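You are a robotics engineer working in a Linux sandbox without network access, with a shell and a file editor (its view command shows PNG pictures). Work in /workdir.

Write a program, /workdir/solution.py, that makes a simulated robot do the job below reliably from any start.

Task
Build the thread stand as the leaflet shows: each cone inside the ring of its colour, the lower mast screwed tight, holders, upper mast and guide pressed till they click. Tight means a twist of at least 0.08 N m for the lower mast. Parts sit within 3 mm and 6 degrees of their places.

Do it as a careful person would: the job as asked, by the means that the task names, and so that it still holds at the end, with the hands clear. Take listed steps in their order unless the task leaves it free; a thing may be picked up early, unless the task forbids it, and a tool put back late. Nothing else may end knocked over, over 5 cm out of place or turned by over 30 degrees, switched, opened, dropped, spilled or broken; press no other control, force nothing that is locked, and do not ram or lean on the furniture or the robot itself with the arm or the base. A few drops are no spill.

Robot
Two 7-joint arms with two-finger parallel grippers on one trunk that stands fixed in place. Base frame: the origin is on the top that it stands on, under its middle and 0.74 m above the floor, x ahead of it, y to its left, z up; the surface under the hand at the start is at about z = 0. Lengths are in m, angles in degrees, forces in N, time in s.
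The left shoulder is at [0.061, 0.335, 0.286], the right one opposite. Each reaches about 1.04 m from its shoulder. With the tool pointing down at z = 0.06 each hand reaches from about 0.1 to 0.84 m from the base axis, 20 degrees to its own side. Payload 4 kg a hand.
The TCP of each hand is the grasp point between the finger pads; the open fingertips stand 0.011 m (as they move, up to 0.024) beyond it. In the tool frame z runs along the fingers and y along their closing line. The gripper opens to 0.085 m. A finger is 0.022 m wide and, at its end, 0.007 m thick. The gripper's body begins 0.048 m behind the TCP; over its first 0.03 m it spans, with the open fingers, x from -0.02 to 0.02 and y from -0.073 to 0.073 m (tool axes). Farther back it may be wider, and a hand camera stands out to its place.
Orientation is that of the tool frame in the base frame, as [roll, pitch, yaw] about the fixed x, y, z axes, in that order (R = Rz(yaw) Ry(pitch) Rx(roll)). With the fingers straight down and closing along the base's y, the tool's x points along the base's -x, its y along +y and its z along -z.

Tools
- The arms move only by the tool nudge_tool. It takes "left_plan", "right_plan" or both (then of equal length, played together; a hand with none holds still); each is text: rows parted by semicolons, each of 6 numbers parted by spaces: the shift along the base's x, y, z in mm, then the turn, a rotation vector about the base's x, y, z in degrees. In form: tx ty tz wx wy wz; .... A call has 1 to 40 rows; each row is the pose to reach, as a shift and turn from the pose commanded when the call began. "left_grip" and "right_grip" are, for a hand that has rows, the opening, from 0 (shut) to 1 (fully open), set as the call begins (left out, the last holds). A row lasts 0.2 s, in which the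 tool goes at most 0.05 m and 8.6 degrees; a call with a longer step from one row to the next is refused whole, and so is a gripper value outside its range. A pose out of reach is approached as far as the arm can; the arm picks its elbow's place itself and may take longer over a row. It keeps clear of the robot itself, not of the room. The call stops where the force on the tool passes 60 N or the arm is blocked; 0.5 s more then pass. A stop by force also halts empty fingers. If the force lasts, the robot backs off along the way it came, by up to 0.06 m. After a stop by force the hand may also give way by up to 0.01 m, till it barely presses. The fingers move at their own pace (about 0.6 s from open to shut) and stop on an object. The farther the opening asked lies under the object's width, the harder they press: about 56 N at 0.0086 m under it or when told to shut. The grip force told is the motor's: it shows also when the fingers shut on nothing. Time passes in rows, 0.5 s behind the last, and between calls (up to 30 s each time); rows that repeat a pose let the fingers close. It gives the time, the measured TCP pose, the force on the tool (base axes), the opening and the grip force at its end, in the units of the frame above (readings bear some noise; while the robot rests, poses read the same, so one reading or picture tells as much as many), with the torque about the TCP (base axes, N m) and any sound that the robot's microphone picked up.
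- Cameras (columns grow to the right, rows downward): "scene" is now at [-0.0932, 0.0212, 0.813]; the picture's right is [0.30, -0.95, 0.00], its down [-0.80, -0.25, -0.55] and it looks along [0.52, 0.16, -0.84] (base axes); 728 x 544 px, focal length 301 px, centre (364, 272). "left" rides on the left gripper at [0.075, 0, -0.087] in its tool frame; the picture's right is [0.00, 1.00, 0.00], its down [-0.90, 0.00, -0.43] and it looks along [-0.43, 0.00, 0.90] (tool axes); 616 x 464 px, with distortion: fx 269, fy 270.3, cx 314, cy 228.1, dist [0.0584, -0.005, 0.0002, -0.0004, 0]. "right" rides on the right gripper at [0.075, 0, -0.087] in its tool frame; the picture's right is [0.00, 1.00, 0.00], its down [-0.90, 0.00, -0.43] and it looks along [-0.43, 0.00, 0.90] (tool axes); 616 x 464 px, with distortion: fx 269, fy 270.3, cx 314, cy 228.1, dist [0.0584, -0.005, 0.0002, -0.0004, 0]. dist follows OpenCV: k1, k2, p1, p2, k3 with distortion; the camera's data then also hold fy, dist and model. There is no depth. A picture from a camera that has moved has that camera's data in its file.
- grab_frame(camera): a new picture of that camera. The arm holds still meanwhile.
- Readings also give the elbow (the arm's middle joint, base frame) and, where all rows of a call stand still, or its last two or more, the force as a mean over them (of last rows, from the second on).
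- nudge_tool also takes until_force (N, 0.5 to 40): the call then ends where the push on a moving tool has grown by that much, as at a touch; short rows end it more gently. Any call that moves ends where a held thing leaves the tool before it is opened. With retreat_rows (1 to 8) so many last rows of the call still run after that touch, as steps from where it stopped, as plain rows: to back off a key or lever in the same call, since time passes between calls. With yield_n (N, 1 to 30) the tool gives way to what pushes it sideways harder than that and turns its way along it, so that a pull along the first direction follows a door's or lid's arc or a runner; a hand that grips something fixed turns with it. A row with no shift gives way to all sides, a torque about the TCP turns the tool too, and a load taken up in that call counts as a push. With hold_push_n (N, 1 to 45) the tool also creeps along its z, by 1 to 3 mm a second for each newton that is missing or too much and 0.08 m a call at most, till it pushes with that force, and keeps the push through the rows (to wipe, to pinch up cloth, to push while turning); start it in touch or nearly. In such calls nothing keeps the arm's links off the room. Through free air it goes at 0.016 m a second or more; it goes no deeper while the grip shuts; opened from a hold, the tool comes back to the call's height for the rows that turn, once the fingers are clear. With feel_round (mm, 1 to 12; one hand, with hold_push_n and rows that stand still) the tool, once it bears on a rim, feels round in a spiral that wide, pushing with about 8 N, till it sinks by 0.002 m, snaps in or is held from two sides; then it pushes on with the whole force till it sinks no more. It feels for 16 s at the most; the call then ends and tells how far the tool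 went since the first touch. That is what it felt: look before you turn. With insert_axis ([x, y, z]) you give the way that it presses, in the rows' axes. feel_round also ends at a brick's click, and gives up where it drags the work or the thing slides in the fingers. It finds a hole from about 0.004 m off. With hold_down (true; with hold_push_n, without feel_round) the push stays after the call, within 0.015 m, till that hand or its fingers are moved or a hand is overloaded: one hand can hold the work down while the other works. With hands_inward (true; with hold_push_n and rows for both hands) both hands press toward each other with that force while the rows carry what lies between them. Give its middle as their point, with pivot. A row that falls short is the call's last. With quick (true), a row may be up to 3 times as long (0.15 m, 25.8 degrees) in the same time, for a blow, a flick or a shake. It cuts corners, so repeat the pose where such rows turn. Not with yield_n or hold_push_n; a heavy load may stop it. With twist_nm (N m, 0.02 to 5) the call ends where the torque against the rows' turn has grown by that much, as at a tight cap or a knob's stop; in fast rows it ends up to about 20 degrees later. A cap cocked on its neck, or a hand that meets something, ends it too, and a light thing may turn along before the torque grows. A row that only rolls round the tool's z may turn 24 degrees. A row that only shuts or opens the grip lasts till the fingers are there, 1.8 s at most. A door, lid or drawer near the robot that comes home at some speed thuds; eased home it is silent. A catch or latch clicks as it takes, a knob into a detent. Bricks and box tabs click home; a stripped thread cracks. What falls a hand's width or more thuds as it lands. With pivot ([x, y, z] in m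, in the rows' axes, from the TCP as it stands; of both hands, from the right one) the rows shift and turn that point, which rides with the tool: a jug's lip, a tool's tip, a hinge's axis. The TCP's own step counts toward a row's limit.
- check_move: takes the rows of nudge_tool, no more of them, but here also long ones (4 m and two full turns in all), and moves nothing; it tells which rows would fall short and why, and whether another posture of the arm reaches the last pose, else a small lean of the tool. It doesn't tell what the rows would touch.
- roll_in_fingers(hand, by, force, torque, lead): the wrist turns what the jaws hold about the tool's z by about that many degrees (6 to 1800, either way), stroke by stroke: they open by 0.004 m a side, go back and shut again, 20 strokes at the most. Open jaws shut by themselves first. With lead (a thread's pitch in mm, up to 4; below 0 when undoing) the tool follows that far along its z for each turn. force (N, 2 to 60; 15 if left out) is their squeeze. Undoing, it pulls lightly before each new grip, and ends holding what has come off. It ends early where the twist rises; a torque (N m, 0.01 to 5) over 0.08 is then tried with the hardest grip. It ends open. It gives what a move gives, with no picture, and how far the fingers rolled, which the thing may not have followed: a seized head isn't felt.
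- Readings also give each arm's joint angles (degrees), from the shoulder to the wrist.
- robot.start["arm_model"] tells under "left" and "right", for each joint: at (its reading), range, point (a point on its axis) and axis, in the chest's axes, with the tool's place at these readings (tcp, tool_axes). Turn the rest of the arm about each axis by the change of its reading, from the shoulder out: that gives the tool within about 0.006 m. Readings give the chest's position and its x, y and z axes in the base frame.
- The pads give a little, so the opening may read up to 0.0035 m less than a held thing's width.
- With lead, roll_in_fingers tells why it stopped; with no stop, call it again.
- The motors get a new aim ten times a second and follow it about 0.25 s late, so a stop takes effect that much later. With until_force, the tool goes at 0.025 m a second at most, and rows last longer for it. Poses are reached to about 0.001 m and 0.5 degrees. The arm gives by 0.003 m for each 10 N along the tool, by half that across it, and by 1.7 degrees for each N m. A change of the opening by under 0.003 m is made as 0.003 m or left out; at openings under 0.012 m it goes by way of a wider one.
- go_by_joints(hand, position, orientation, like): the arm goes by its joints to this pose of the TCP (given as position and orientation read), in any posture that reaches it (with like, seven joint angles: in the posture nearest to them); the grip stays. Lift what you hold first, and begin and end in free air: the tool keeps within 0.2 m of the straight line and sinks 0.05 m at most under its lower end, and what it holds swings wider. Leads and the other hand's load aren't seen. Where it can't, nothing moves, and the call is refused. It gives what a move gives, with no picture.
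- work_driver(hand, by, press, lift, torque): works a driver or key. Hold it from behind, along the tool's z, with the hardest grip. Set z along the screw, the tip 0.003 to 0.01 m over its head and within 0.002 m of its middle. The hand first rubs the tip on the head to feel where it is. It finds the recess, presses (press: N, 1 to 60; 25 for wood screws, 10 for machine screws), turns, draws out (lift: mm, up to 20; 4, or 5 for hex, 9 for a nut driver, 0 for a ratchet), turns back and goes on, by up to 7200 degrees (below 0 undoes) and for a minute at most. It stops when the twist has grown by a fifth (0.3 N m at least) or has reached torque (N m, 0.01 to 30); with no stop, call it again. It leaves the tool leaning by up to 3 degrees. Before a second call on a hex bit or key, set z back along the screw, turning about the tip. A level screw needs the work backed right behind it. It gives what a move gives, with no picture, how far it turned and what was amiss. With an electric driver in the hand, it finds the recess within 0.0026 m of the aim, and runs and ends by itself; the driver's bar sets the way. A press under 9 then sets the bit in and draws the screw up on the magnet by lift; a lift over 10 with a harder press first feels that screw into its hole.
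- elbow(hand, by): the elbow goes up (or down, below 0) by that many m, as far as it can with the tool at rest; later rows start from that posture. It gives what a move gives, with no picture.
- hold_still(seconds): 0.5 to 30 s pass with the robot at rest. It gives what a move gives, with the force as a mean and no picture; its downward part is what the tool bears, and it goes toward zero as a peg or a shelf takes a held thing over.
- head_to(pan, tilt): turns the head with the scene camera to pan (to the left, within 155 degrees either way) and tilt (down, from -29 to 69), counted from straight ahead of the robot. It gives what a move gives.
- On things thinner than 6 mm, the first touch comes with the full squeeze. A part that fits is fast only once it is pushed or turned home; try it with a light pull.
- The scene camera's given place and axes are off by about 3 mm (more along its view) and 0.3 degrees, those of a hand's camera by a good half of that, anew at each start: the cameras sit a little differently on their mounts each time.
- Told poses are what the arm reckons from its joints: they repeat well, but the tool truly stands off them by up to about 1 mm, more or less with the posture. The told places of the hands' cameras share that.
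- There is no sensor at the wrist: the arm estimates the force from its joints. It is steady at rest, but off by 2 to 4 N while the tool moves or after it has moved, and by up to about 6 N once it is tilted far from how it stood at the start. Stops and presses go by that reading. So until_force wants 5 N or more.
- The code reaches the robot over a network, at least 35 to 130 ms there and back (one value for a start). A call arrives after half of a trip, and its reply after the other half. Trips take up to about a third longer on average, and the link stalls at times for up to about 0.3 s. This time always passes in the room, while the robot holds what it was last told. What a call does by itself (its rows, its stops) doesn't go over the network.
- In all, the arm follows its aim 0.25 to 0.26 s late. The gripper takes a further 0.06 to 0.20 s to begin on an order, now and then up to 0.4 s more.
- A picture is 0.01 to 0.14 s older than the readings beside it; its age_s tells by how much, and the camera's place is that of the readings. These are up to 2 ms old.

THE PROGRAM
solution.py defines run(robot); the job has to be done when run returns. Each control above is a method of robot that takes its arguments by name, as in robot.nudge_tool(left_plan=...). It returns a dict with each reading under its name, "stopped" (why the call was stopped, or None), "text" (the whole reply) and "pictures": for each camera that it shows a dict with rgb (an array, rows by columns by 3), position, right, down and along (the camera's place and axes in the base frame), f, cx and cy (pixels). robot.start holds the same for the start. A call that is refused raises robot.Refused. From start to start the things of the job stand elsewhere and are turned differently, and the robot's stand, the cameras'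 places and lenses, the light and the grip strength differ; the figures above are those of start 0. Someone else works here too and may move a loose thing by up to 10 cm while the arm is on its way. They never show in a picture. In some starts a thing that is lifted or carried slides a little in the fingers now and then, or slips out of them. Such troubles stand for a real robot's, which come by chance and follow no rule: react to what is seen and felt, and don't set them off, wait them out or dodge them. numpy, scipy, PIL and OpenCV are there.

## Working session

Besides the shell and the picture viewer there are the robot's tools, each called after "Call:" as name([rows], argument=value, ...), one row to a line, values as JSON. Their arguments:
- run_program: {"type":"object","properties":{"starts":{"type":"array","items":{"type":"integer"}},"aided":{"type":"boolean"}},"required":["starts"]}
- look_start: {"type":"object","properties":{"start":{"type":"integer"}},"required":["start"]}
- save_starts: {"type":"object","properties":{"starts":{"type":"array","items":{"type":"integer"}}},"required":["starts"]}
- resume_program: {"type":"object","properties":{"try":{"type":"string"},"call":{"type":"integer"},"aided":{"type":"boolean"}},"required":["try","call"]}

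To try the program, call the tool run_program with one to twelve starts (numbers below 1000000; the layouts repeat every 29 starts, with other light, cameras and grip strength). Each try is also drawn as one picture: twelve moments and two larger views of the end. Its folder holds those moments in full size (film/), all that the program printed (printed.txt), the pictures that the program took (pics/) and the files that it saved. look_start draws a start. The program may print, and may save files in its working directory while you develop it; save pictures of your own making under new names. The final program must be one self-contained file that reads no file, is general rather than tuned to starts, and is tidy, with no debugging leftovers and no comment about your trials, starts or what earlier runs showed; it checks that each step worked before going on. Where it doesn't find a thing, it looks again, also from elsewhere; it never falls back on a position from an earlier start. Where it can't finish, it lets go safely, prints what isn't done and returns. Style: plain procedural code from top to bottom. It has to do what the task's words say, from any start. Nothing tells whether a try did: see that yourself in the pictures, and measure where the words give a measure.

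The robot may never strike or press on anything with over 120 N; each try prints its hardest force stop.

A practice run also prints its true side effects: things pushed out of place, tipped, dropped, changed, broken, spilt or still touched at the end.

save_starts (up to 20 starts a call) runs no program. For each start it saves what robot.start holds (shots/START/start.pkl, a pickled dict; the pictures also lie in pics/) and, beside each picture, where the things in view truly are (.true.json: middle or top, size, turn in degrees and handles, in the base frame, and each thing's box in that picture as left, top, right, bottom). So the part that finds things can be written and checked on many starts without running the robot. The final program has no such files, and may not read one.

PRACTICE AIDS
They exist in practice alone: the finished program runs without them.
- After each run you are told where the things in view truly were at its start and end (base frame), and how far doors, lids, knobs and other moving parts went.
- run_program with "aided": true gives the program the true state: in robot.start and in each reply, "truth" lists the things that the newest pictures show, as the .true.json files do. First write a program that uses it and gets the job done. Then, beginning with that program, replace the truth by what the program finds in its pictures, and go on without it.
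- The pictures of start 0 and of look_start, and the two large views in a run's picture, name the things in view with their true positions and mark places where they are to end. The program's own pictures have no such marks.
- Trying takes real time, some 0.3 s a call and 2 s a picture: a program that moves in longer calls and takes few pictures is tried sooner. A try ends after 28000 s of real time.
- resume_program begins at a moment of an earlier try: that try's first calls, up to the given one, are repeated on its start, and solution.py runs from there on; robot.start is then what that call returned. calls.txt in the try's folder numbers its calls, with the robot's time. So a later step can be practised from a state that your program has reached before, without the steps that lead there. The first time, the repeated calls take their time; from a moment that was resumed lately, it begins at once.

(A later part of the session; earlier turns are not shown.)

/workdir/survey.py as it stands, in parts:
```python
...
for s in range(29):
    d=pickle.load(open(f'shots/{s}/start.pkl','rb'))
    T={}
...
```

View /workdir/tmp/m0.jpg

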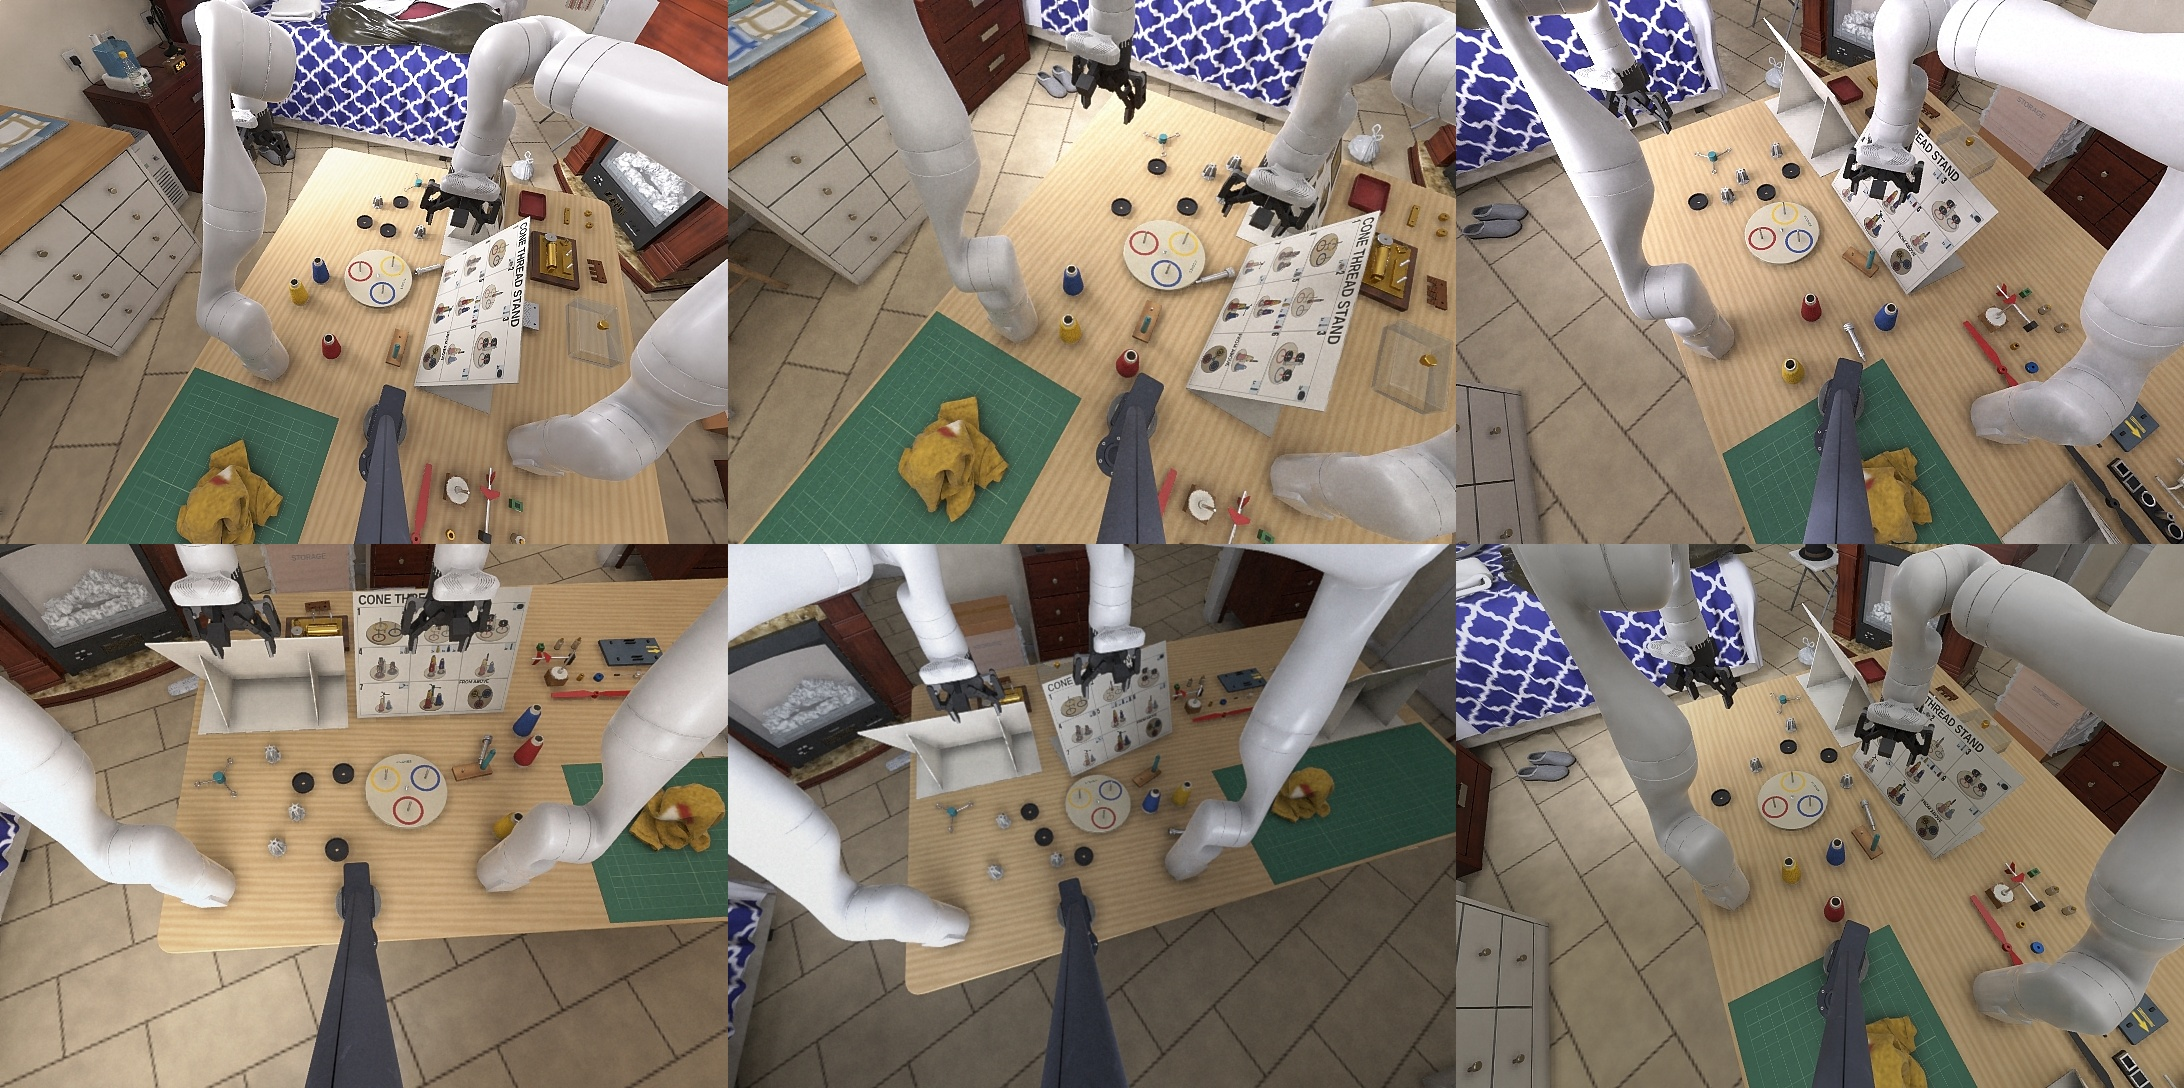

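```bash
cd /workdir; cat > lib0.py <<'E'
import numpy as np, cv2, json
from scipy.spatial.transform import Rotation as Rot
S={}
def note(r):
    S['r']=r; return r
def pose(h):
    r=S['r']; return np.array(r[h+'_position']), Rot.from_euler('xyz',r[h+'_orientation'],degrees=True).as_matrix()
def rotv(v): return Rot.from_rotvec(np.radians(v)).as_matrix()
def down(yaw): return rotv([0,0,yaw])@np.diag([-1.,1,-1])
def plan(h,p,R,step=0.045,turn=8.0):
    p0,R0=pose(h); d=np.array(p)-p0; w=Rot.from_matrix(R@R0.T).as_rotvec(degrees=True)
    n=int(max(1,np.ceil(np.linalg.norm(d)/step),np.ceil(np.linalg.norm(w)/turn)))
    return ';'.join(' '.join('%.2f'%x for x in list(d*1000*k/n)+list(w*k/n)) for k in range(1,n+1))
def move(robot,h,p,R,grip=None,step=0.045,**kw):
    a={h+'_plan':plan(h,p,R,step)}
    if grip is not None: a[h+'_grip']=grip
    r=note(robot.nudge_tool(**a,**kw))
    q,Q=pose(h)
    print('move',h,np.round(p,4),'err',np.round((q-p)*1000,1),np.round(Rot.from_matrix(Q@R.T).as_rotvec(degrees=True),1),r['stopped'],list(r.get('pictures',{}).keys()))
    return r
CAMP=np.array([0.075,0,-0.087]); CAMA=np.array([-0.43,0,0.903])
def look(robot,h,target,R,dist):
    p=np.array(target)-R@CAMA*dist-R@CAMP
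    move(robot,h,p,R)
    return robot.grab_frame(camera=h)
E
cat > main0.py <<'E'
def run(robot):
    note(robot.start)
    print(json.dumps(robot.start.get('truth'))[:300])
    R=rotv([0,-35,0])@down(0)
    h='right'
    r=look(robot,h,[0.58,-0.23,0.13],R,0.26)
    print(r['text']); print(r.keys())
    for y in (-0.35,-0.23,-0.11):
        for (x,z) in ((0.545,0.06),(0.60,0.17)):
            look(robot,h,[x,y,z],R,0.16)
    print(S['r']['text'])
E
cat lib0.py main0.py > solution.py
```

```text
(no output)
```

Call:
run_program(starts=[3], aided=true)

```text
start 3: the program ran to its end; ended at 15 s after 14 calls; force stops 0; side effects: none; picture: runs/004_start3/film.png
truly, at the start (base frame, m): thread stand base middle [0.283, -0.137, 0.034], turned -91.0 degrees; cone cup middle [0.319, 0.129, 0.006], turned -60.0 degrees; red thread cone middle [0.361, -0.461, 0.05], turned 55.0 degrees; cone cup middle [0.133, 0.045, 0.006], turned -134.0 degrees; blue thread cone middle [0.453, -0.479, 0.05], turned 29.0 degrees; cone cup middle [0.341, 0.023, 0.006], turned -104.0 degrees; yellow thread cone middle [0.159, -0.365, 0.05], turned -85.0 degrees; cone holder middle [0.235, 0.143, 0.02], turned -155.0 degrees; cone holder middle [0.146, 0.189, 0.02], turned 107.0 degrees; cone holder middle [0.407, 0.211, 0.02], turned -49.0 degrees; lower mast middle [0.385, -0.358, 0.016], turned -102.0 degrees; upper mast middle [0.336, -0.346, 0.055], turned -80.0 degrees; thread guide middle [0.357, 0.342, 0.011], turned 70.0 degrees; music box leaflet middle [0.586, 0.215, 0.133], turned 90.0 degrees; thread stand leaflet middle [0.615, -0.232, 0.133], turned -90.0 degrees; peg block middle [0.332, -0.318, 0.011], turned -80.0 degrees
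truly, at the end (base frame, m): thread stand base middle [0.283, -0.137, 0.034], turned -91.0 degrees; cone cup middle [0.319, 0.129, 0.006], turned -60.0 degrees; red thread cone middle [0.361, -0.461, 0.05], turned 55.0 degrees; cone cup middle [0.133, 0.045, 0.006], turned -134.0 degrees; blue thread cone middle [0.453, -0.479, 0.05], turned 29.0 degrees; cone cup middle [0.341, 0.023, 0.006], turned -104.0 degrees; yellow thread cone middle [0.159, -0.365, 0.05], turned -85.0 degrees; cone holder middle [0.235, 0.143, 0.02], turned -155.0 degrees; cone holder middle [0.146, 0.189, 0.02], turned 107.0 degrees; cone holder middle [0.407, 0.211, 0.02], turned -49.0 degrees; lower mast middle [0.385, -0.358, 0.016], turned -102.0 degrees; upper mast middle [0.336, -0.346, 0.055], turned -80.0 degrees; thread guide middle [0.357, 0.342, 0.011], turned 70.0 degrees; thread stand leaflet middle [0.615, -0.232, 0.133], turned -90.0 degrees; music box leaflet middle [0.586, 0.215, 0.133], turned 90.0 degrees; peg block middle [0.332, -0.318, 0.011], turned -80.0 degrees
[{"name": "thread stand base", "centre": [0.283, -0.137, 0.034], "size": [0.212, 0.212, 0.068], "yaw": -91.0, "tilt": 0, "foot_top_z": [0.0, 0.068]}, {"name": "cone cup", "centre": [0.319, 0.129, 0.006], "size": [0.058, 0.058, 0.012], "yaw": -60.0, "tilt": 0, "foot_top_z": [0.0, 0.012]}, {"name": "r
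move right [ 0.4651 -0.23    0.2299] err [-0.6 -0.3  0.2] [-0.   0.1  0. ] None []
taken
dict_keys(['stopped', 'text', 'taken', 'truth', 'pictures'])
move right [ 0.5171 -0.35    0.1106] err [ 1.1  0.1 -0.6] [ 0.2 -0.2  0.1] None []
move right [ 0.5721 -0.35    0.2206] err [-0.7  0.   0.2] [-0.2 -0.   0. ] None []
move right [ 0.5171 -0.23    0.1106] err [-0.   0.1  0.5] [ 0.2 -0.1 -0.4] None []
move right [ 0.5721 -0.23    0.2206] err [-0.2  0.9  0.3] [-0.   0.3  0.5] None []
move right [ 0.5171 -0.11    0.1106] err [ 0.4 -0.6 -1. ] [-0.2 -0.2 -0.1] None []
move right [ 0.5721 -0.11    0.2206] err [-0.   0.2  0.5] [-0.1 -0.1 -0.2] None []
time_s: 14.6
left_position: [0.422, 0.1825, 0.3365]
left_orientation: [-180.0, 0.0, 180.0]
left_force: [-0.3, 0.3, 0.0]
left_wrist_torque: [-0.07, -0.05, 0.0]
left_gripper_width: 0.0852
left_finger_force: 0.1
left_joint angles: [3.1, 12.6, -24.0, 87.9, 5.2, 80.6, 152.6]
left_elbow: [0.1499, 0.331, 0.697]
right_position: [0.5721, -0.1098, 0.2211]
right_orientation: [-179.9, 35.1, 179.9]
right_force: [0.5, 0.1, 0.3]
right_wrist_torque: [0.02, 0.2, -0.13]
right_gripper_width: 0.0852
right_finger_force: 0.1
right_joint angles: [2.2, 29.2, -44.2, 106.4, 69.6, 43.5, 91.9]
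right_elbow: [0.261, -0.3291, 0.6551]
right joints allow a turn about the tool's z of: [360.0, -90.0]
chest position: [-0.0001, 0.0001, 0.2859]
chest axes: [[1.0, 0.0, 0.0], [0.0, 1.0, 0.0], [0.0, 0.0, 1.0]]
head pan, tilt: [-3.1, 68.2]
```

```bash
cd /workdir; ls -R runs/004_start3 | head -60; cat runs/004_start3/calls.txt | cut -c1-200; python3 -c "
import cv2,glob,numpy as np
fs=sorted(glob.glob('runs/004_start3/pics/*right.png'))
print(fs)
im=[cv2.imread(f)[::-1,::-1] for f in fs]
cv2.imwrite('tmp/a.png',cv2.resize(im[-7],None,fx=2,fy=2,interpolation=cv2.INTER_CUBIC))
im=im[-6:]
cv2.imwrite('tmp/b.png',np.vstack([np.hstack([im[5],im[3],im[1]]),np.hstack([im[4],im[2],im[0]])]))
"
```

```text
runs/004_start3:
calls.txt
film
film.png
pics
printed.txt
solution.py

runs/004_start3/film:
00_0s.png
01_0s.png
02_7s.png
03_7s.png
04_7s.png
05_7s.png
06_13s.png
07_13s.png
08_13s.png
09_13s.png
10_15s.png
11_15s.png

runs/004_start3/pics:
000_left.json
000_left.png
000_right.json
000_right.png
000_scene.json
000_scene.png
002_right.json
002_right.png
004_right.json
004_right.png
007_right.json
007_right.png
009_right.json
009_right.png
011_right.json
011_right.png
014_right.json
014_right.png
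016_right.json
016_right.png
1 2.0 s nudge_tool
2 2.0 s grab_frame
3 4.3 s nudge_tool
4 4.4 s grab_frame
5 7.0 s nudge_tool
6 7.1 s grab_frame
7 9.6 s nudge_tool
8 9.6 s grab_frame
9 11.4 s nudge_tool
10 11.5 s grab_frame
11 13.1 s nudge_tool
12 13.2 s grab_frame
13 14.6 s nudge_tool
14 14.7 s grab_frame
['runs/004_start3/pics/000_right.png', 'runs/004_start3/pics/002_right.png', 'runs/004_start3/pics/004_right.png', 'runs/004_start3/pics/007_right.png', 'runs/004_start3/pics/009_right.png', 'runs/004_start3/pics/011_right.png', 'runs/004_start3/pics/014_right.png', 'runs/004_start3/pics/016_right.png']
```

View /workdir/tmp/a.png

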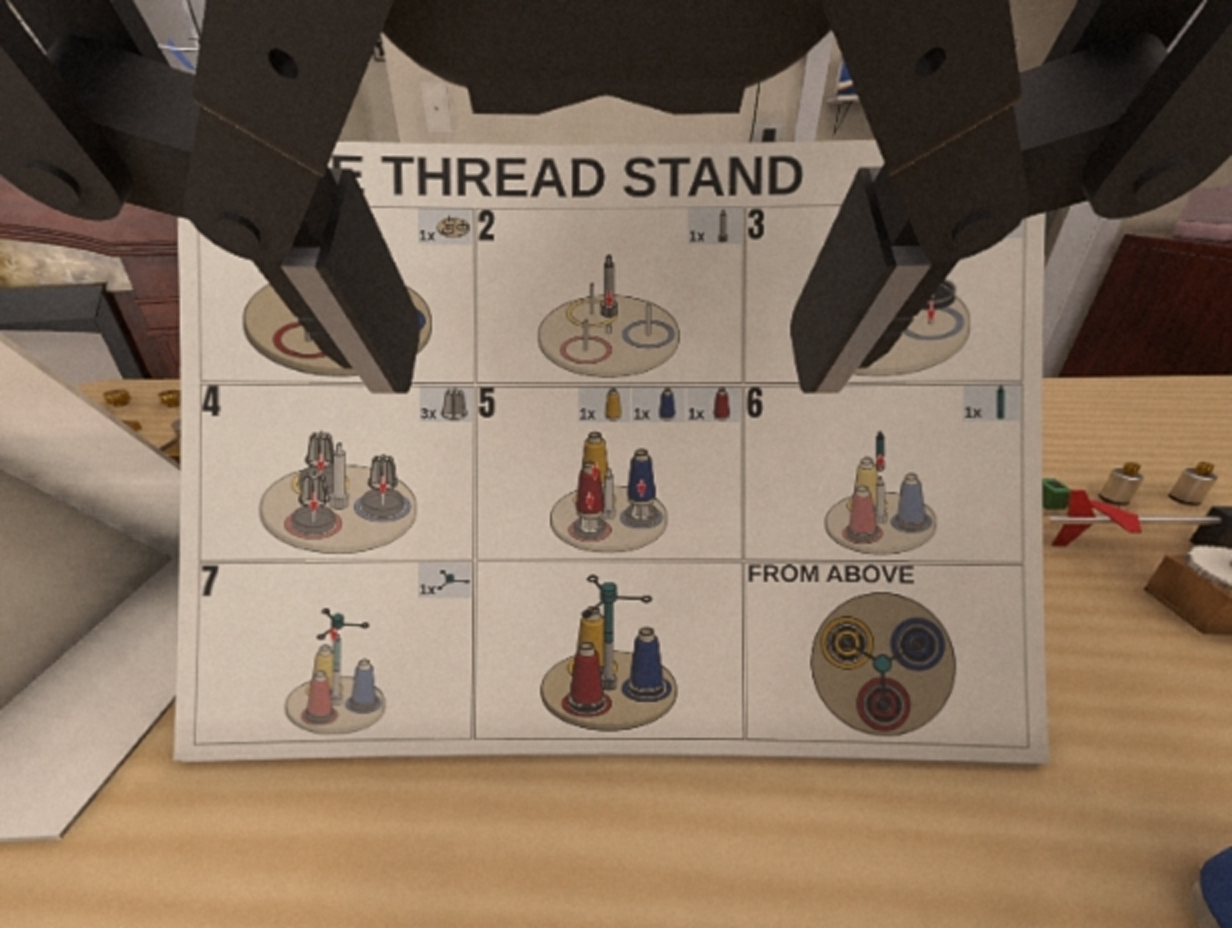

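View /workdir/tmp/b.png

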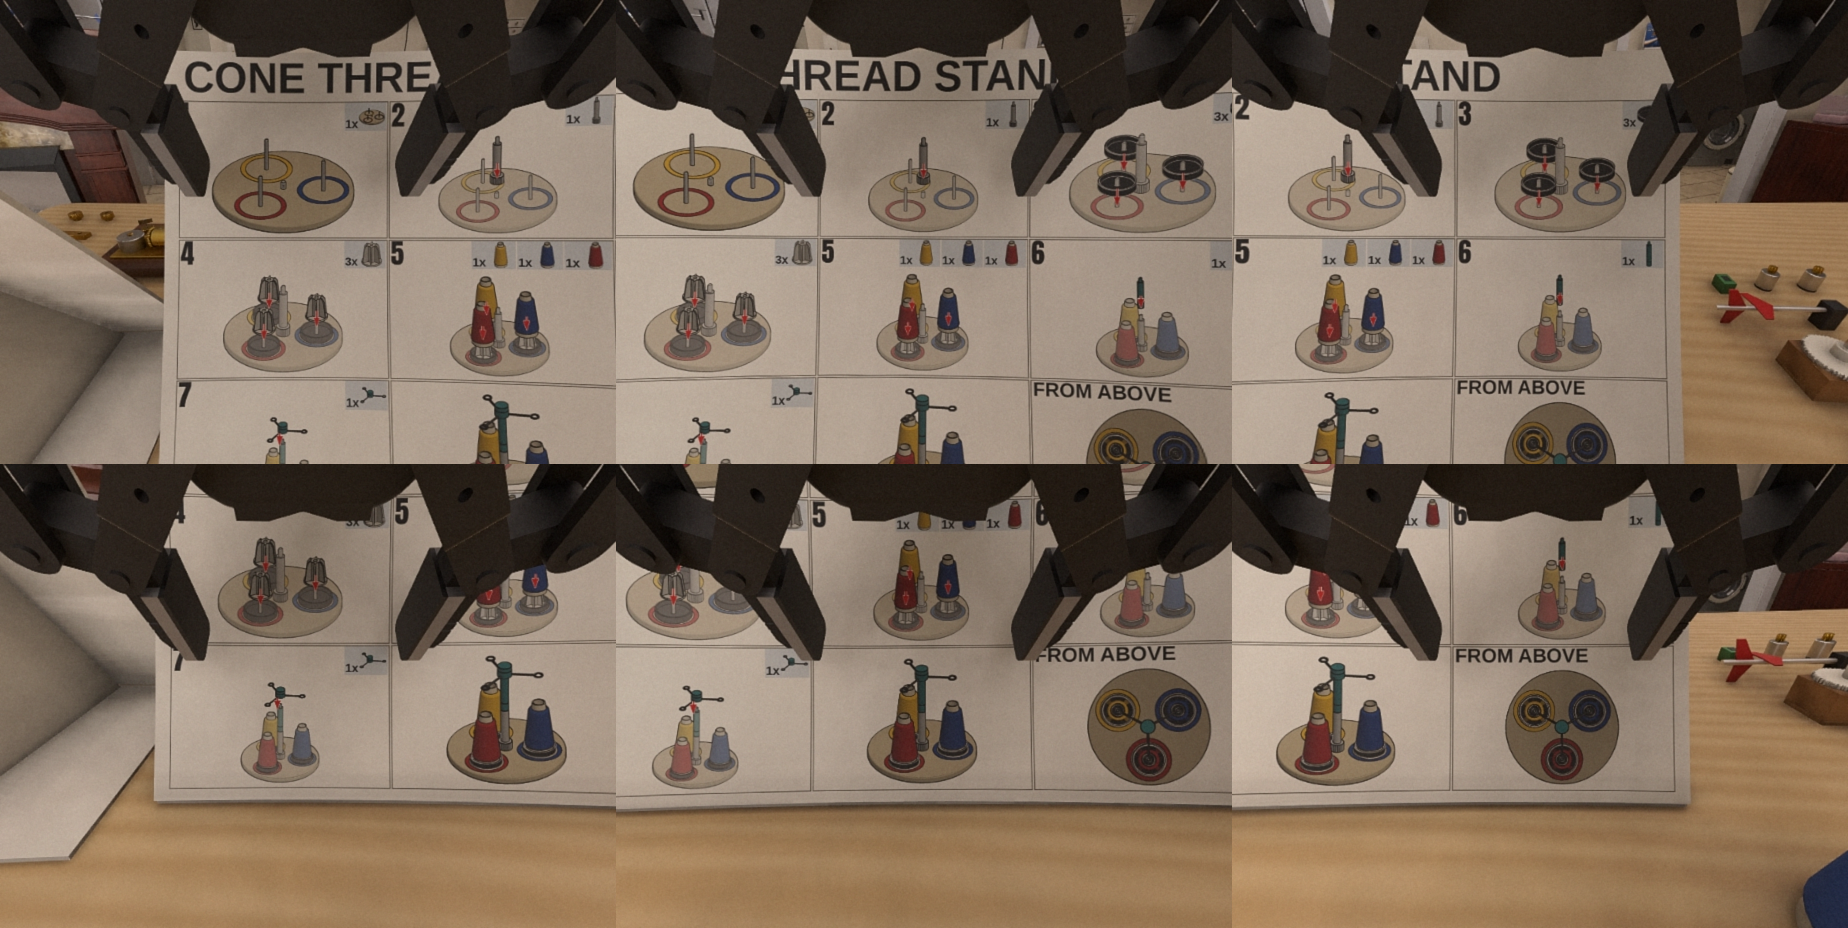

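```bash
cd /workdir; cat > main0.py <<'E'
def run(robot):
    note(robot.start)
    def lk(h,t,yaw,tilt,d):
        R=rotv([0,0,yaw])@rotv([0,-tilt,0])@down(0)
        p0,R0=pose(h)
        p=np.array(t)-R@CAMA*d-R@CAMP
        move(robot,h,[p0[0],p0[1],max(p0[2],0.17)],R0)
        move(robot,h,[p[0],p[1],max(p[2],0.17)],R)
        return look(robot,h,t,R,d)
    h='left'
    lk(h,[0.357,0.342,0.01],0,-25,0.13)
    lk(h,[0.357,0.342,0.01],0,10,0.13)
    lk(h,[0.407,0.211,0.02],0,-25,0.13)
    lk(h,[0.235,0.143,0.02],-90,15,0.12)
    lk(h,[0.319,0.129,0.006],0,-25,0.115)
    lk(h,[0.341,0.023,0.006],-90,10,0.12)
    p0,R0=pose(h); move(robot,h,[p0[0],p0[1],0.3],R0); move(robot,h,[0.35,0.4,0.3],down(0))
    h='right'
    lk(h,[0.283,-0.137,0.01],0,-25,0.2)
    lk(h,[0.283,-0.137,0.03],90,15,0.16)
    lk(h,[0.36,-0.34,0.02],0,-25,0.22)
    lk(h,[0.336,-0.346,0.06],0,20,0.14)
    lk(h,[0.453,-0.479,0.1],0,-25,0.13)
    lk(h,[0.361,-0.461,0.07],0,25,0.17)
E
cat lib0.py main0.py > solution.py
```

```text
(no output)
```

Call:
run_program(starts=[3], aided=true)

```text
start 3: the program ran to its end; ended at 60 s after 50 calls; force stops 0; side effects: none; picture: runs/005_start3/film.png
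truly, at the start (base frame, m): thread stand base middle [0.283, -0.137, 0.034], turned -91.0 degrees; cone cup middle [0.319, 0.129, 0.006], turned -60.0 degrees; red thread cone middle [0.361, -0.461, 0.05], turned 55.0 degrees; cone cup middle [0.133, 0.045, 0.006], turned -134.0 degrees; blue thread cone middle [0.453, -0.479, 0.05], turned 29.0 degrees; cone cup middle [0.341, 0.023, 0.006], turned -104.0 degrees; yellow thread cone middle [0.159, -0.365, 0.05], turned -85.0 degrees; cone holder middle [0.235, 0.143, 0.02], turned -155.0 degrees; cone holder middle [0.146, 0.189, 0.02], turned 107.0 degrees; cone holder middle [0.407, 0.211, 0.02], turned -49.0 degrees; lower mast middle [0.385, -0.358, 0.016], turned -102.0 degrees; upper mast middle [0.336, -0.346, 0.055], turned -80.0 degrees; thread guide middle [0.357, 0.342, 0.011], turned 70.0 degrees; music box leaflet middle [0.586, 0.215, 0.133], turned 90.0 degrees; thread stand leaflet middle [0.615, -0.232, 0.133], turned -90.0 degrees; peg block middle [0.332, -0.318, 0.011], turned -80.0 degrees
truly, at the end (base frame, m): thread stand base middle [0.283, -0.137, 0.034], turned -91.0 degrees; cone cup middle [0.319, 0.129, 0.006], turned -60.0 degrees; red thread cone middle [0.361, -0.461, 0.05], turned 55.0 degrees; cone cup middle [0.133, 0.045, 0.006], turned -134.0 degrees; blue thread cone middle [0.453, -0.479, 0.05], turned 29.0 degrees; cone cup middle [0.341, 0.023, 0.006], turned -104.0 degrees; yellow thread cone middle [0.159, -0.365, 0.05], turned -85.0 degrees; cone holder middle [0.235, 0.143, 0.02], turned -155.0 degrees; cone holder middle [0.146, 0.189, 0.02], turned 107.0 degrees; cone holder middle [0.407, 0.211, 0.02], turned -49.0 degrees; lower mast middle [0.385, -0.358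, 0.016], turned -102.0 degrees; upper mast middle [0.336, -0.346, 0.055], turned -80.0 degrees; thread guide middle [0.28, 0.378, 0.011], turned 68.0 degrees; peg block middle [0.332, -0.318, 0.011], turned -80.0 degrees; main shaft middle [0.628, -0.62, 0.06], turned 90.0 degrees; shaft block middle [0.628, -0.62, 0.015], turned 90.0 degrees
95] err [10.6 -3.2 58.6] [-0.6 -2.9  0.1] stopped in row 3 (left hand): the arm was blocked (hand on something outside); the commanded pose is now the measured one []
move left [0.4478 0.2078 0.17  ] err [-0.5  0.2 -0.6] [-0.1  0.   0. ] None []
move left [0.235  0.1259 0.17  ] err [-0.5  0.5  0.1] [-0.1 -0.1 -0.2] None []
move left [0.235  0.1259 0.0467] err [ 2.  -1.1 20.8] [ 0.5  0.4 -0.1] None []
move left [0.237  0.1248 0.17  ] err [ 1.   0.1 -0.2] [ 0.1 -0.2  0.1] None []
move left [0.3493 0.129  0.17  ] err [-0.7 -0.4  0.3] [-0.2 -0.2  0.4] None []
move left [0.3493 0.129  0.0105] err [-0.7 -0.1  3.8] [ 0.   0.1 -0.3] None []
move left [0.3486 0.1289 0.17  ] err [ 0.8 -0.1 -4.1] [-0.2 -0.5  0.1] None []
move left [0.341  0.0037 0.17  ] err [-0.5 -0.1  0.3] [ 0.6 -0.3 -0. ] None []
move left [0.341  0.0037 0.0311] err [ 0.1 -0.2  0. ] [0.1 0.2 0.2] None []
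move left [0.3411 0.0035 0.3   ] err [-0.4  0.1 -0.1] [-0.1 -0.1  0. ] None []
move left [0.35 0.4  0.3 ] err [0.3 0.4 0.4] [-0.1 -0.2 -0. ] None []
move right [ 0.4254 -0.1742  0.3279] err [ 0.  -0.1 -0.1] [0. 0. 0.] None []
move right [ 0.3126 -0.137   0.17  ] err [-1.  -0.4 -0.2] [ 0.1 -0.  -0.1] None []
move right [ 0.3126 -0.137   0.0995] err [0.5 0.2 0. ] [ 0.1  0.1 -0. ] None []
move right [ 0.3131 -0.1368  0.17  ] err [-0.3  0.5  0.3] [ 0.1 -0.4 -0.1] None []
move right [ 0.283  -0.1459  0.17  ] err [ 1.2 -0.4  0.4] [-0.2 -0.6  0.3] None []
move right [ 0.283  -0.1459  0.0871] err [-1.3 -0.2 -0.1] [-0.1  0.2 -0.1] None []
move right [ 0.2817 -0.1461  0.17  ] err [ 0.5 -0.3  0.2] [-0.  -0.1 -0.1] None []
move right [ 0.3894 -0.34    0.17  ] err [ 0.7 -0.1 -0.2] [ 0.4  0.3 -0.1] None []
move right [ 0.3894 -0.34    0.1295] err [-0.5  0.9 -0.5] [-0.3 -0.2  0.1] None []
move right [ 0.3889 -0.3391  0.17  ] err [ 0.  -0.2  0.8] [-0.  -0.3  0. ] None []
move right [ 0.3364 -0.346   0.17  ] err [-0.4 -0.2 -0.5] [ 0.   0.1 -0.1] None []
move right [ 0.3364 -0.346   0.1021] err [ 0.7 -0.1 49.7] [ 0.   0.3 -0.2] None []
move right [ 0.3371 -0.3461  0.17  ] err [0.4 0.1 0.1] [ 0.2 -0.1  0.1] None []
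move right [ 0.4832 -0.479   0.17  ] err [-0.1 -0.1 -0.2] [0.2 0.  0. ] None []
move right [ 0.4832 -0.479   0.1195] err [ 0.   0.2 -0.1] [-0.1  0.3  0. ] None []
move right [ 0.4832 -0.4788  0.17  ] err [-0.1 -0.4  0.9] [-0.  -0.2  0. ] None []
move right [ 0.3346 -0.461   0.17  ] err [ 0.2  0.7 -0.5] [-0.4 -0.3 -0.2] None []
move right [ 0.3346 -0.461   0.1311] err [-0.  -0.6 -0.5] [0.4 0.4 0.4] None []
```

```bash
cd /workdir; head -12 runs/005_start3/printed.txt | cut -c1-250; cat > mont.py <<'E'
import cv2,glob,numpy as np,sys
def mont(fs,out,cols=3,scale=1.0):
    im=[]
    for f in fs:
        i=cv2.imread(f) if isinstance(f,str) else f
        i=cv2.resize(i,(int(616*scale),int(464*scale)),interpolation=cv2.INTER_AREA) if (i.shape[1]!=616 or scale!=1) else i
        if isinstance(f,str): cv2.putText(i,f.split('/')[-1][:-4],(3,15),0,0.5,(0,255,255),1)
        im.append(i)
    while len(im)%cols: im.append(im[0]*0)
    cv2.imwrite(out,np.vstack([np.hstack(im[k:k+cols]) for k in range(0,len(im),cols)]))
if __name__=='__main__':
    fs=[f for f in sorted(glob.glob(sys.argv[1]+'/pics/*.png')) if not f.split('/')[-1].startswith('000')]
    a,b=int(sys.argv[2]),int(sys.argv[3])
    print(len(fs),[f.split('/')[-1] for f in fs[a:b]])
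    mont(fs[a:b],sys.argv[4],int(sys.argv[5]) if len(sys.argv)>5 else 3,float(sys.argv[6]) if len(sys.argv)>6 else 1)
E
python3 mont.py runs/005_start3 0 6 tmp/a.jpg;python3 mont.py runs/005_start3 6 12 tmp/b.jpg
```

```text
move left [0.422  0.1825 0.3365] err [-0.1  0.1  0. ] [0. 0. 0.] None []
move left [0.3872 0.342  0.17  ] err [0.  0.3 0.2] [-0.2  0.1 -0.2] None []
move left [0.3872 0.342  0.0295] err [-0.4 -0.3 -0.4] [0.1 0.  0.2] None []
move left [0.3868 0.3417 0.17  ] err [0.1 0.  0.9] [ 0.  -0.3 -0. ] None []
move left [0.3705 0.342  0.17  ] err [-0.   0.3  0. ] [0.1 0.  0.2] None []
move left [0.3705 0.342  0.0432] err [ 0.6 -0.6 -0.8] [-0.2  0.2  0.2] None []
move left [0.3711 0.3414 0.17  ] err [-0.3  0.3  1. ] [ 0.4 -0.2 -0.4] None []
move left [0.4372 0.211  0.17  ] err [-0.7  0.1 -0.6] [0.2 0.4 0.2] None []
move left [0.4372 0.211  0.0395] err [10.6 -3.2 58.6] [-0.6 -2.9  0.1] stopped in row 3 (left hand): the arm was blocked (hand on something outside); the commanded pose is now the measured one []
move left [0.4478 0.2078 0.17  ] err [-0.5  0.2 -0.6] [-0.1  0.   0. ] None []
move left [0.235  0.1259 0.17  ] err [-0.5  0.5  0.1] [-0.1 -0.1 -0.2] None []
move left [0.235  0.1259 0.0467] err [ 2.  -1.1 20.8] [ 0.5  0.4 -0.1] None []
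12 ['004_left.png', '009_left.png', '014_left.png', '019_left.png', '024_left.png', '029_left.png']
12 ['036_right.png', '041_right.png', '046_right.png', '050_right.png', '055_right.png', '060_right.png']
```

View /workdir/tmp/a.jpg

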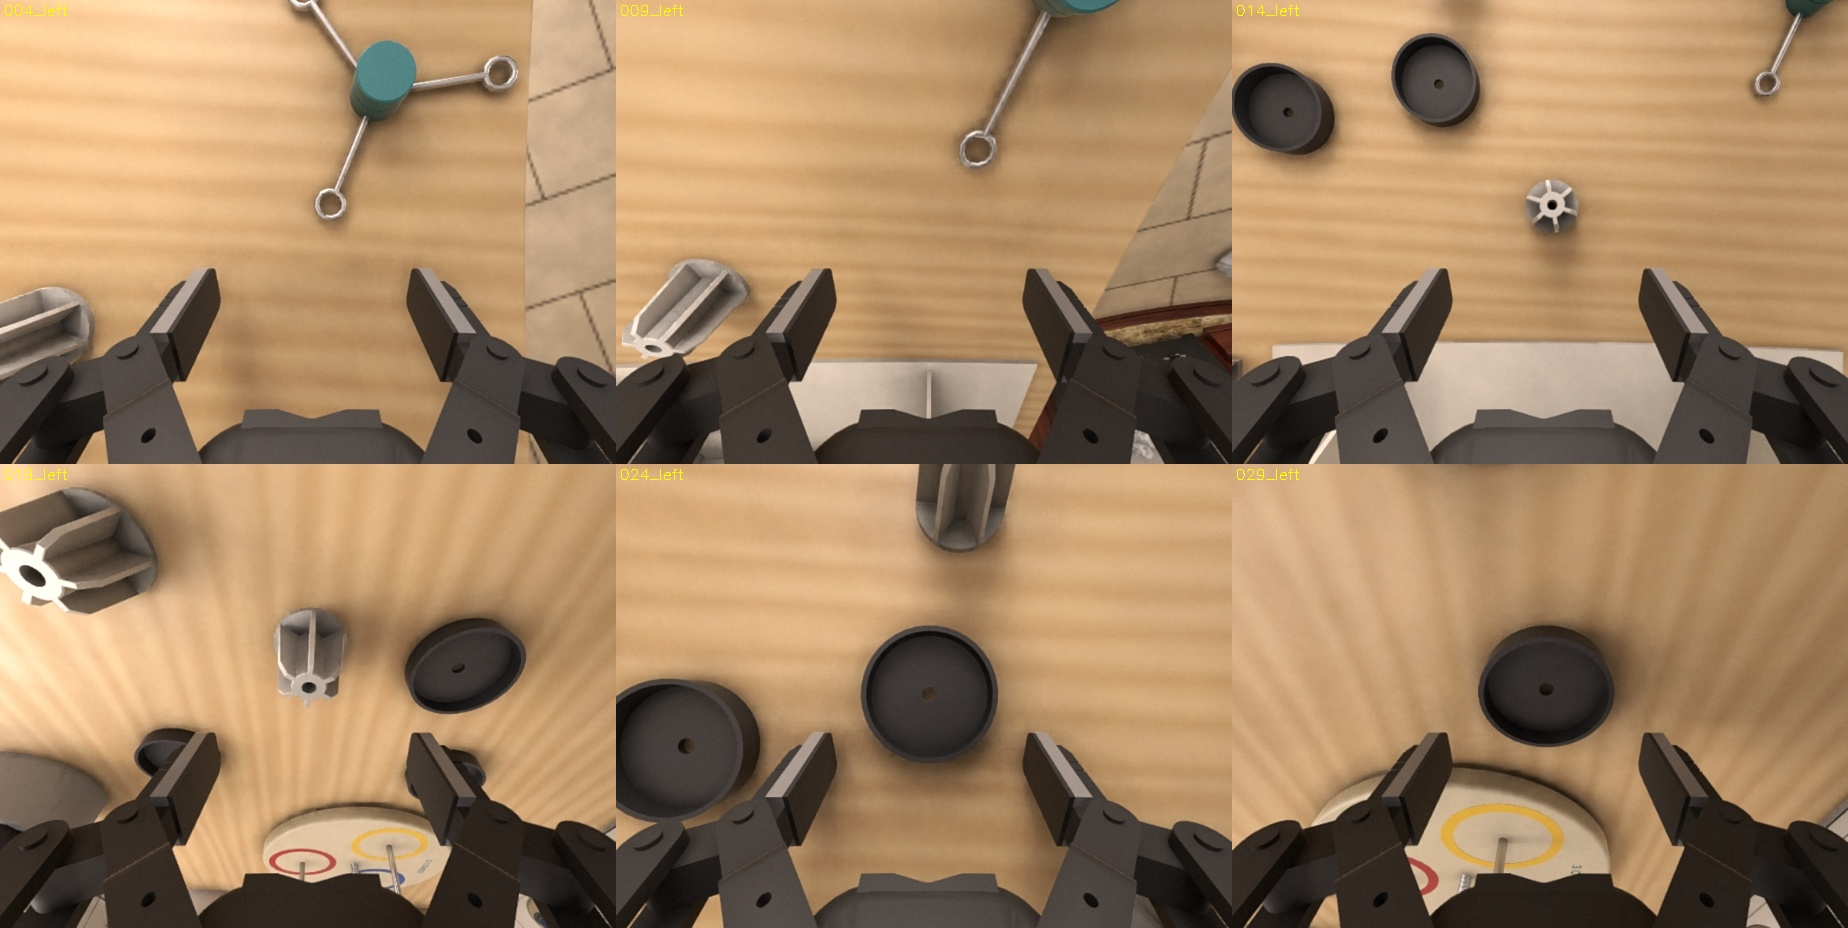

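View /workdir/tmp/b.jpg

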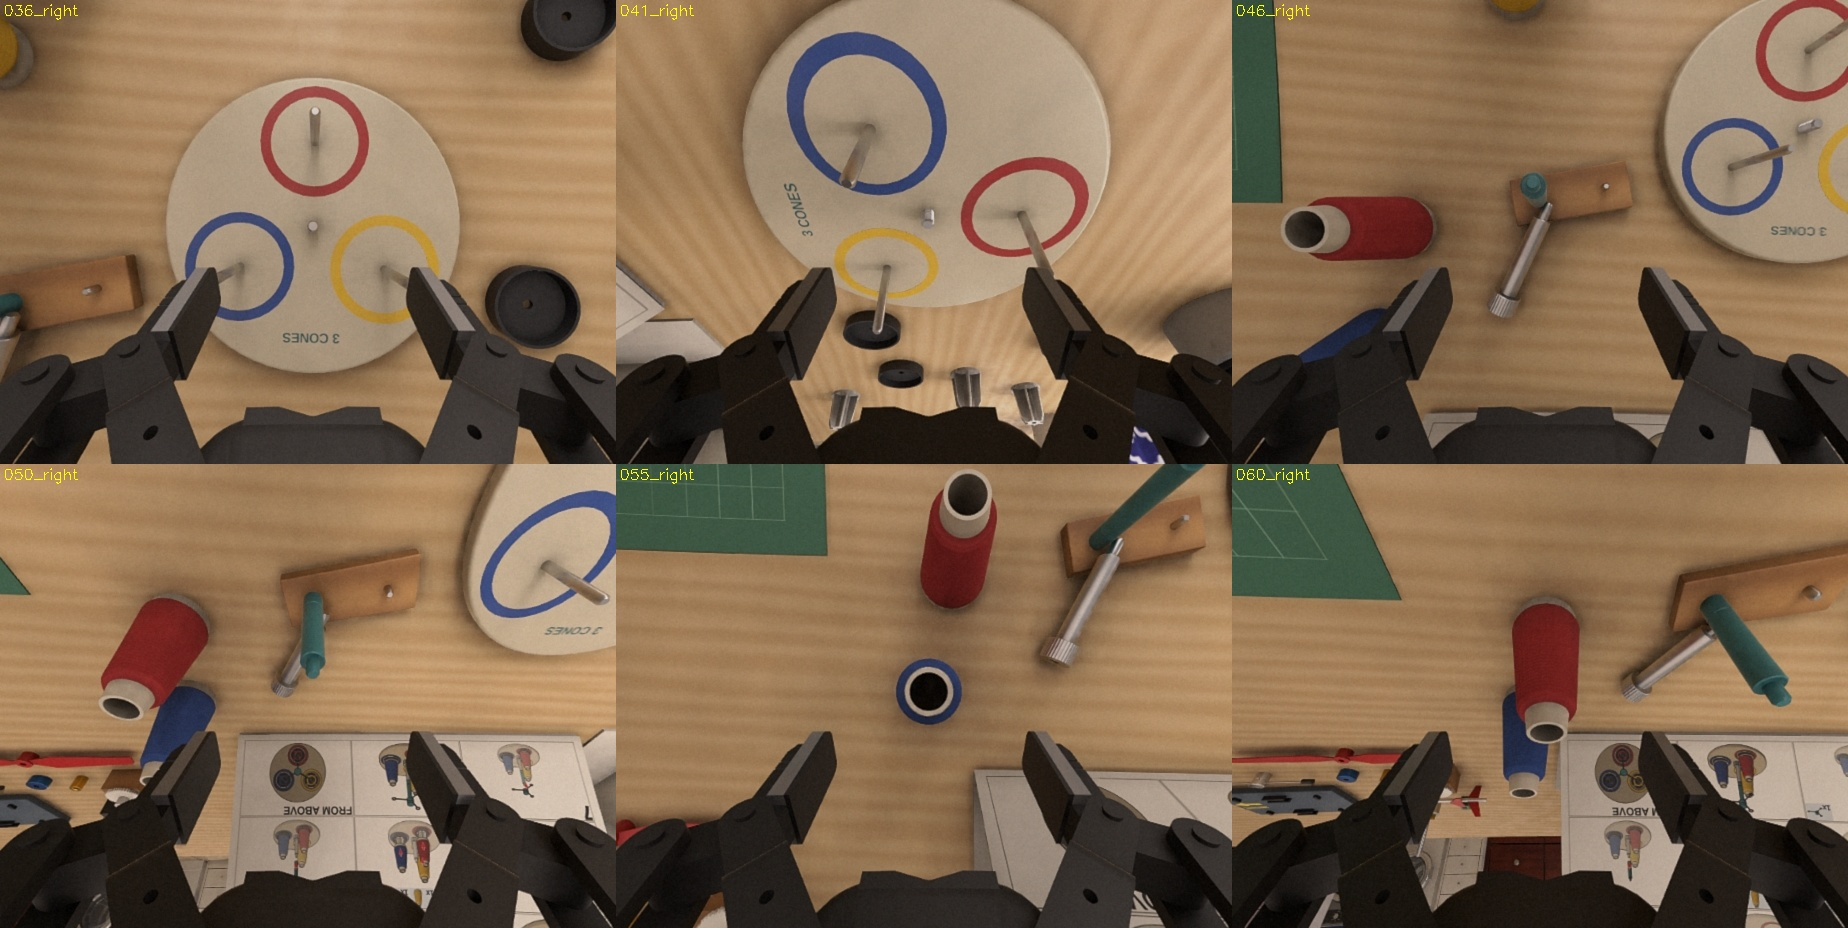

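```bash
cd /workdir; cat > cam.py <<'E'
import numpy as np,cv2,json
def load(path):
    j=json.load(open(path[:-4]+'.json'))
    d={k:(np.array(v) if isinstance(v,list) else v) for k,v in j.items()}
    d['rgb']=cv2.imread(path)[:,:,::-1].copy()
    return d
def proj(c,P):
    P=np.asarray(P,float)-c['position']
    z=P@c['along']; x=P@c['right']/z; y=P@c['down']/z
    if 'dist' in c:
        k1,k2,p1,p2,k3=c['dist']; r2=x*x+y*y; g=1+k1*r2+k2*r2*r2+k3*r2**3
        x,y=x*g+2*p1*x*y+p2*(r2+2*x*x),y*g+p1*(r2+2*y*y)+2*p2*x*y
    return np.stack([c['cx']+c['f']*x,c['cy']+c.get('fy',c['f'])*y],-1)
def ray(c,uv):
    uv=np.asarray(uv,float)
    x0=(uv[...,0]-c['cx'])/c['f']; y0=(uv[...,1]-c['cy'])/c.get('fy',c['f']); x,y=x0,y0
    if 'dist' in c:
        k1,k2,p1,p2,k3=c['dist']
        for _ in range(10):
            r2=x*x+y*y; g=1+k1*r2+k2*r2*r2+k3*r2**3
            x,y=(x0-2*p1*x*y-p2*(r2+2*x*x))/g,(y0-p1*(r2+2*y*y)-2*p2*x*y)/g
    return x[...,None]*c['right']+y[...,None]*c['down']+c['along']
def onz(c,uv,z):
    d=ray(c,uv); t=(z-c['position'][2])/d[...,2]
    return c['position']+t[...,None]*d
def tri(obs):
    A=np.zeros((3,3));b=np.zeros(3)
    for c,uv in obs:
        d=ray(c,uv);d/=np.linalg.norm(d);M=np.eye(3)-np.outer(d,d);A+=M;b+=M@c['position']
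    return np.linalg.solve(A,b)
def crop(c,u0,v0,w,h,s,grid=10,pts=None,gain=1.0):
    im=np.clip(c['rgb'][v0:v0+h,u0:u0+w,::-1]*gain,0,255).astype(np.uint8)
    im=cv2.resize(im,None,fx=s,fy=s,interpolation=cv2.INTER_CUBIC)
    if grid:
        for u in range(-(-u0//grid)*grid,u0+w,grid):
            x=int((u-u0+.5)*s);cv2.line(im,(x,0),(x,8),(0,255,0),1)
            if u%(2*grid)==0: cv2.putText(im,str(u),(x-12,20),0,0.4,(0,255,0),1)
        for v in range(-(-v0//grid)*grid,v0+h,grid):
            y=int((v-v0+.5)*s);cv2.line(im,(0,y),(8,y),(0,255,0),1)
            if v%(2*grid)==0: cv2.putText(im,str(v),(10,y+4),0,0.4,(0,255,0),1)
    if pts is not None:
        for p in pts: cv2.circle(im,(int((p[0]-u0+.5)*s),int((p[1]-v0+.5)*s)),1,(0,255,0),-1)
    return im
E
python3 - <<'E'
from cam import *
P='runs/005_start3/pics/'
a=crop(load(P+'041_right.png'),190,100,140,140,5,gain=1.3)
b=crop(load(P+'055_right.png'),405,50,140,160,5,gain=1.3)[:700]
b=crop(load(P+'055_right.png'),405,65,140,140,5,gain=1.3)
c=crop(load(P+'019_left.png'),0,10,175,175,4)
d=crop(load(P+'060_right.png'),430,115,140,140,5,gain=1.5)
e=crop(load(P+'019_left.png'),245,125,140,140,5)
f=crop(load(P+'004_left.png'),330,10,140,140,5)
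cv2.imwrite('tmp/a.jpg',np.vstack([np.hstack([a,b,c]),np.hstack([d,e,f])]))
import pickle
ims=[pickle.load(open(f'shots/{s}/start.pkl','rb'))['pictures']['scene']['rgb'][:,:,::-1] for s in range(6,29)]
ims=[cv2.resize(i,(400,299),interpolation=cv2.INTER_AREA) for i in ims]
for s,i in enumerate(ims): cv2.putText(i,str(s+6),(5,20),0,0.7,(0,255,255),2)
ims+=[ims[0]*0]*2
cv2.imwrite('tmp/b.jpg',np.vstack([np.hstack(ims[k:k+5]) for k in range(0,25,5)]))
E
```

```text
(no output)
```

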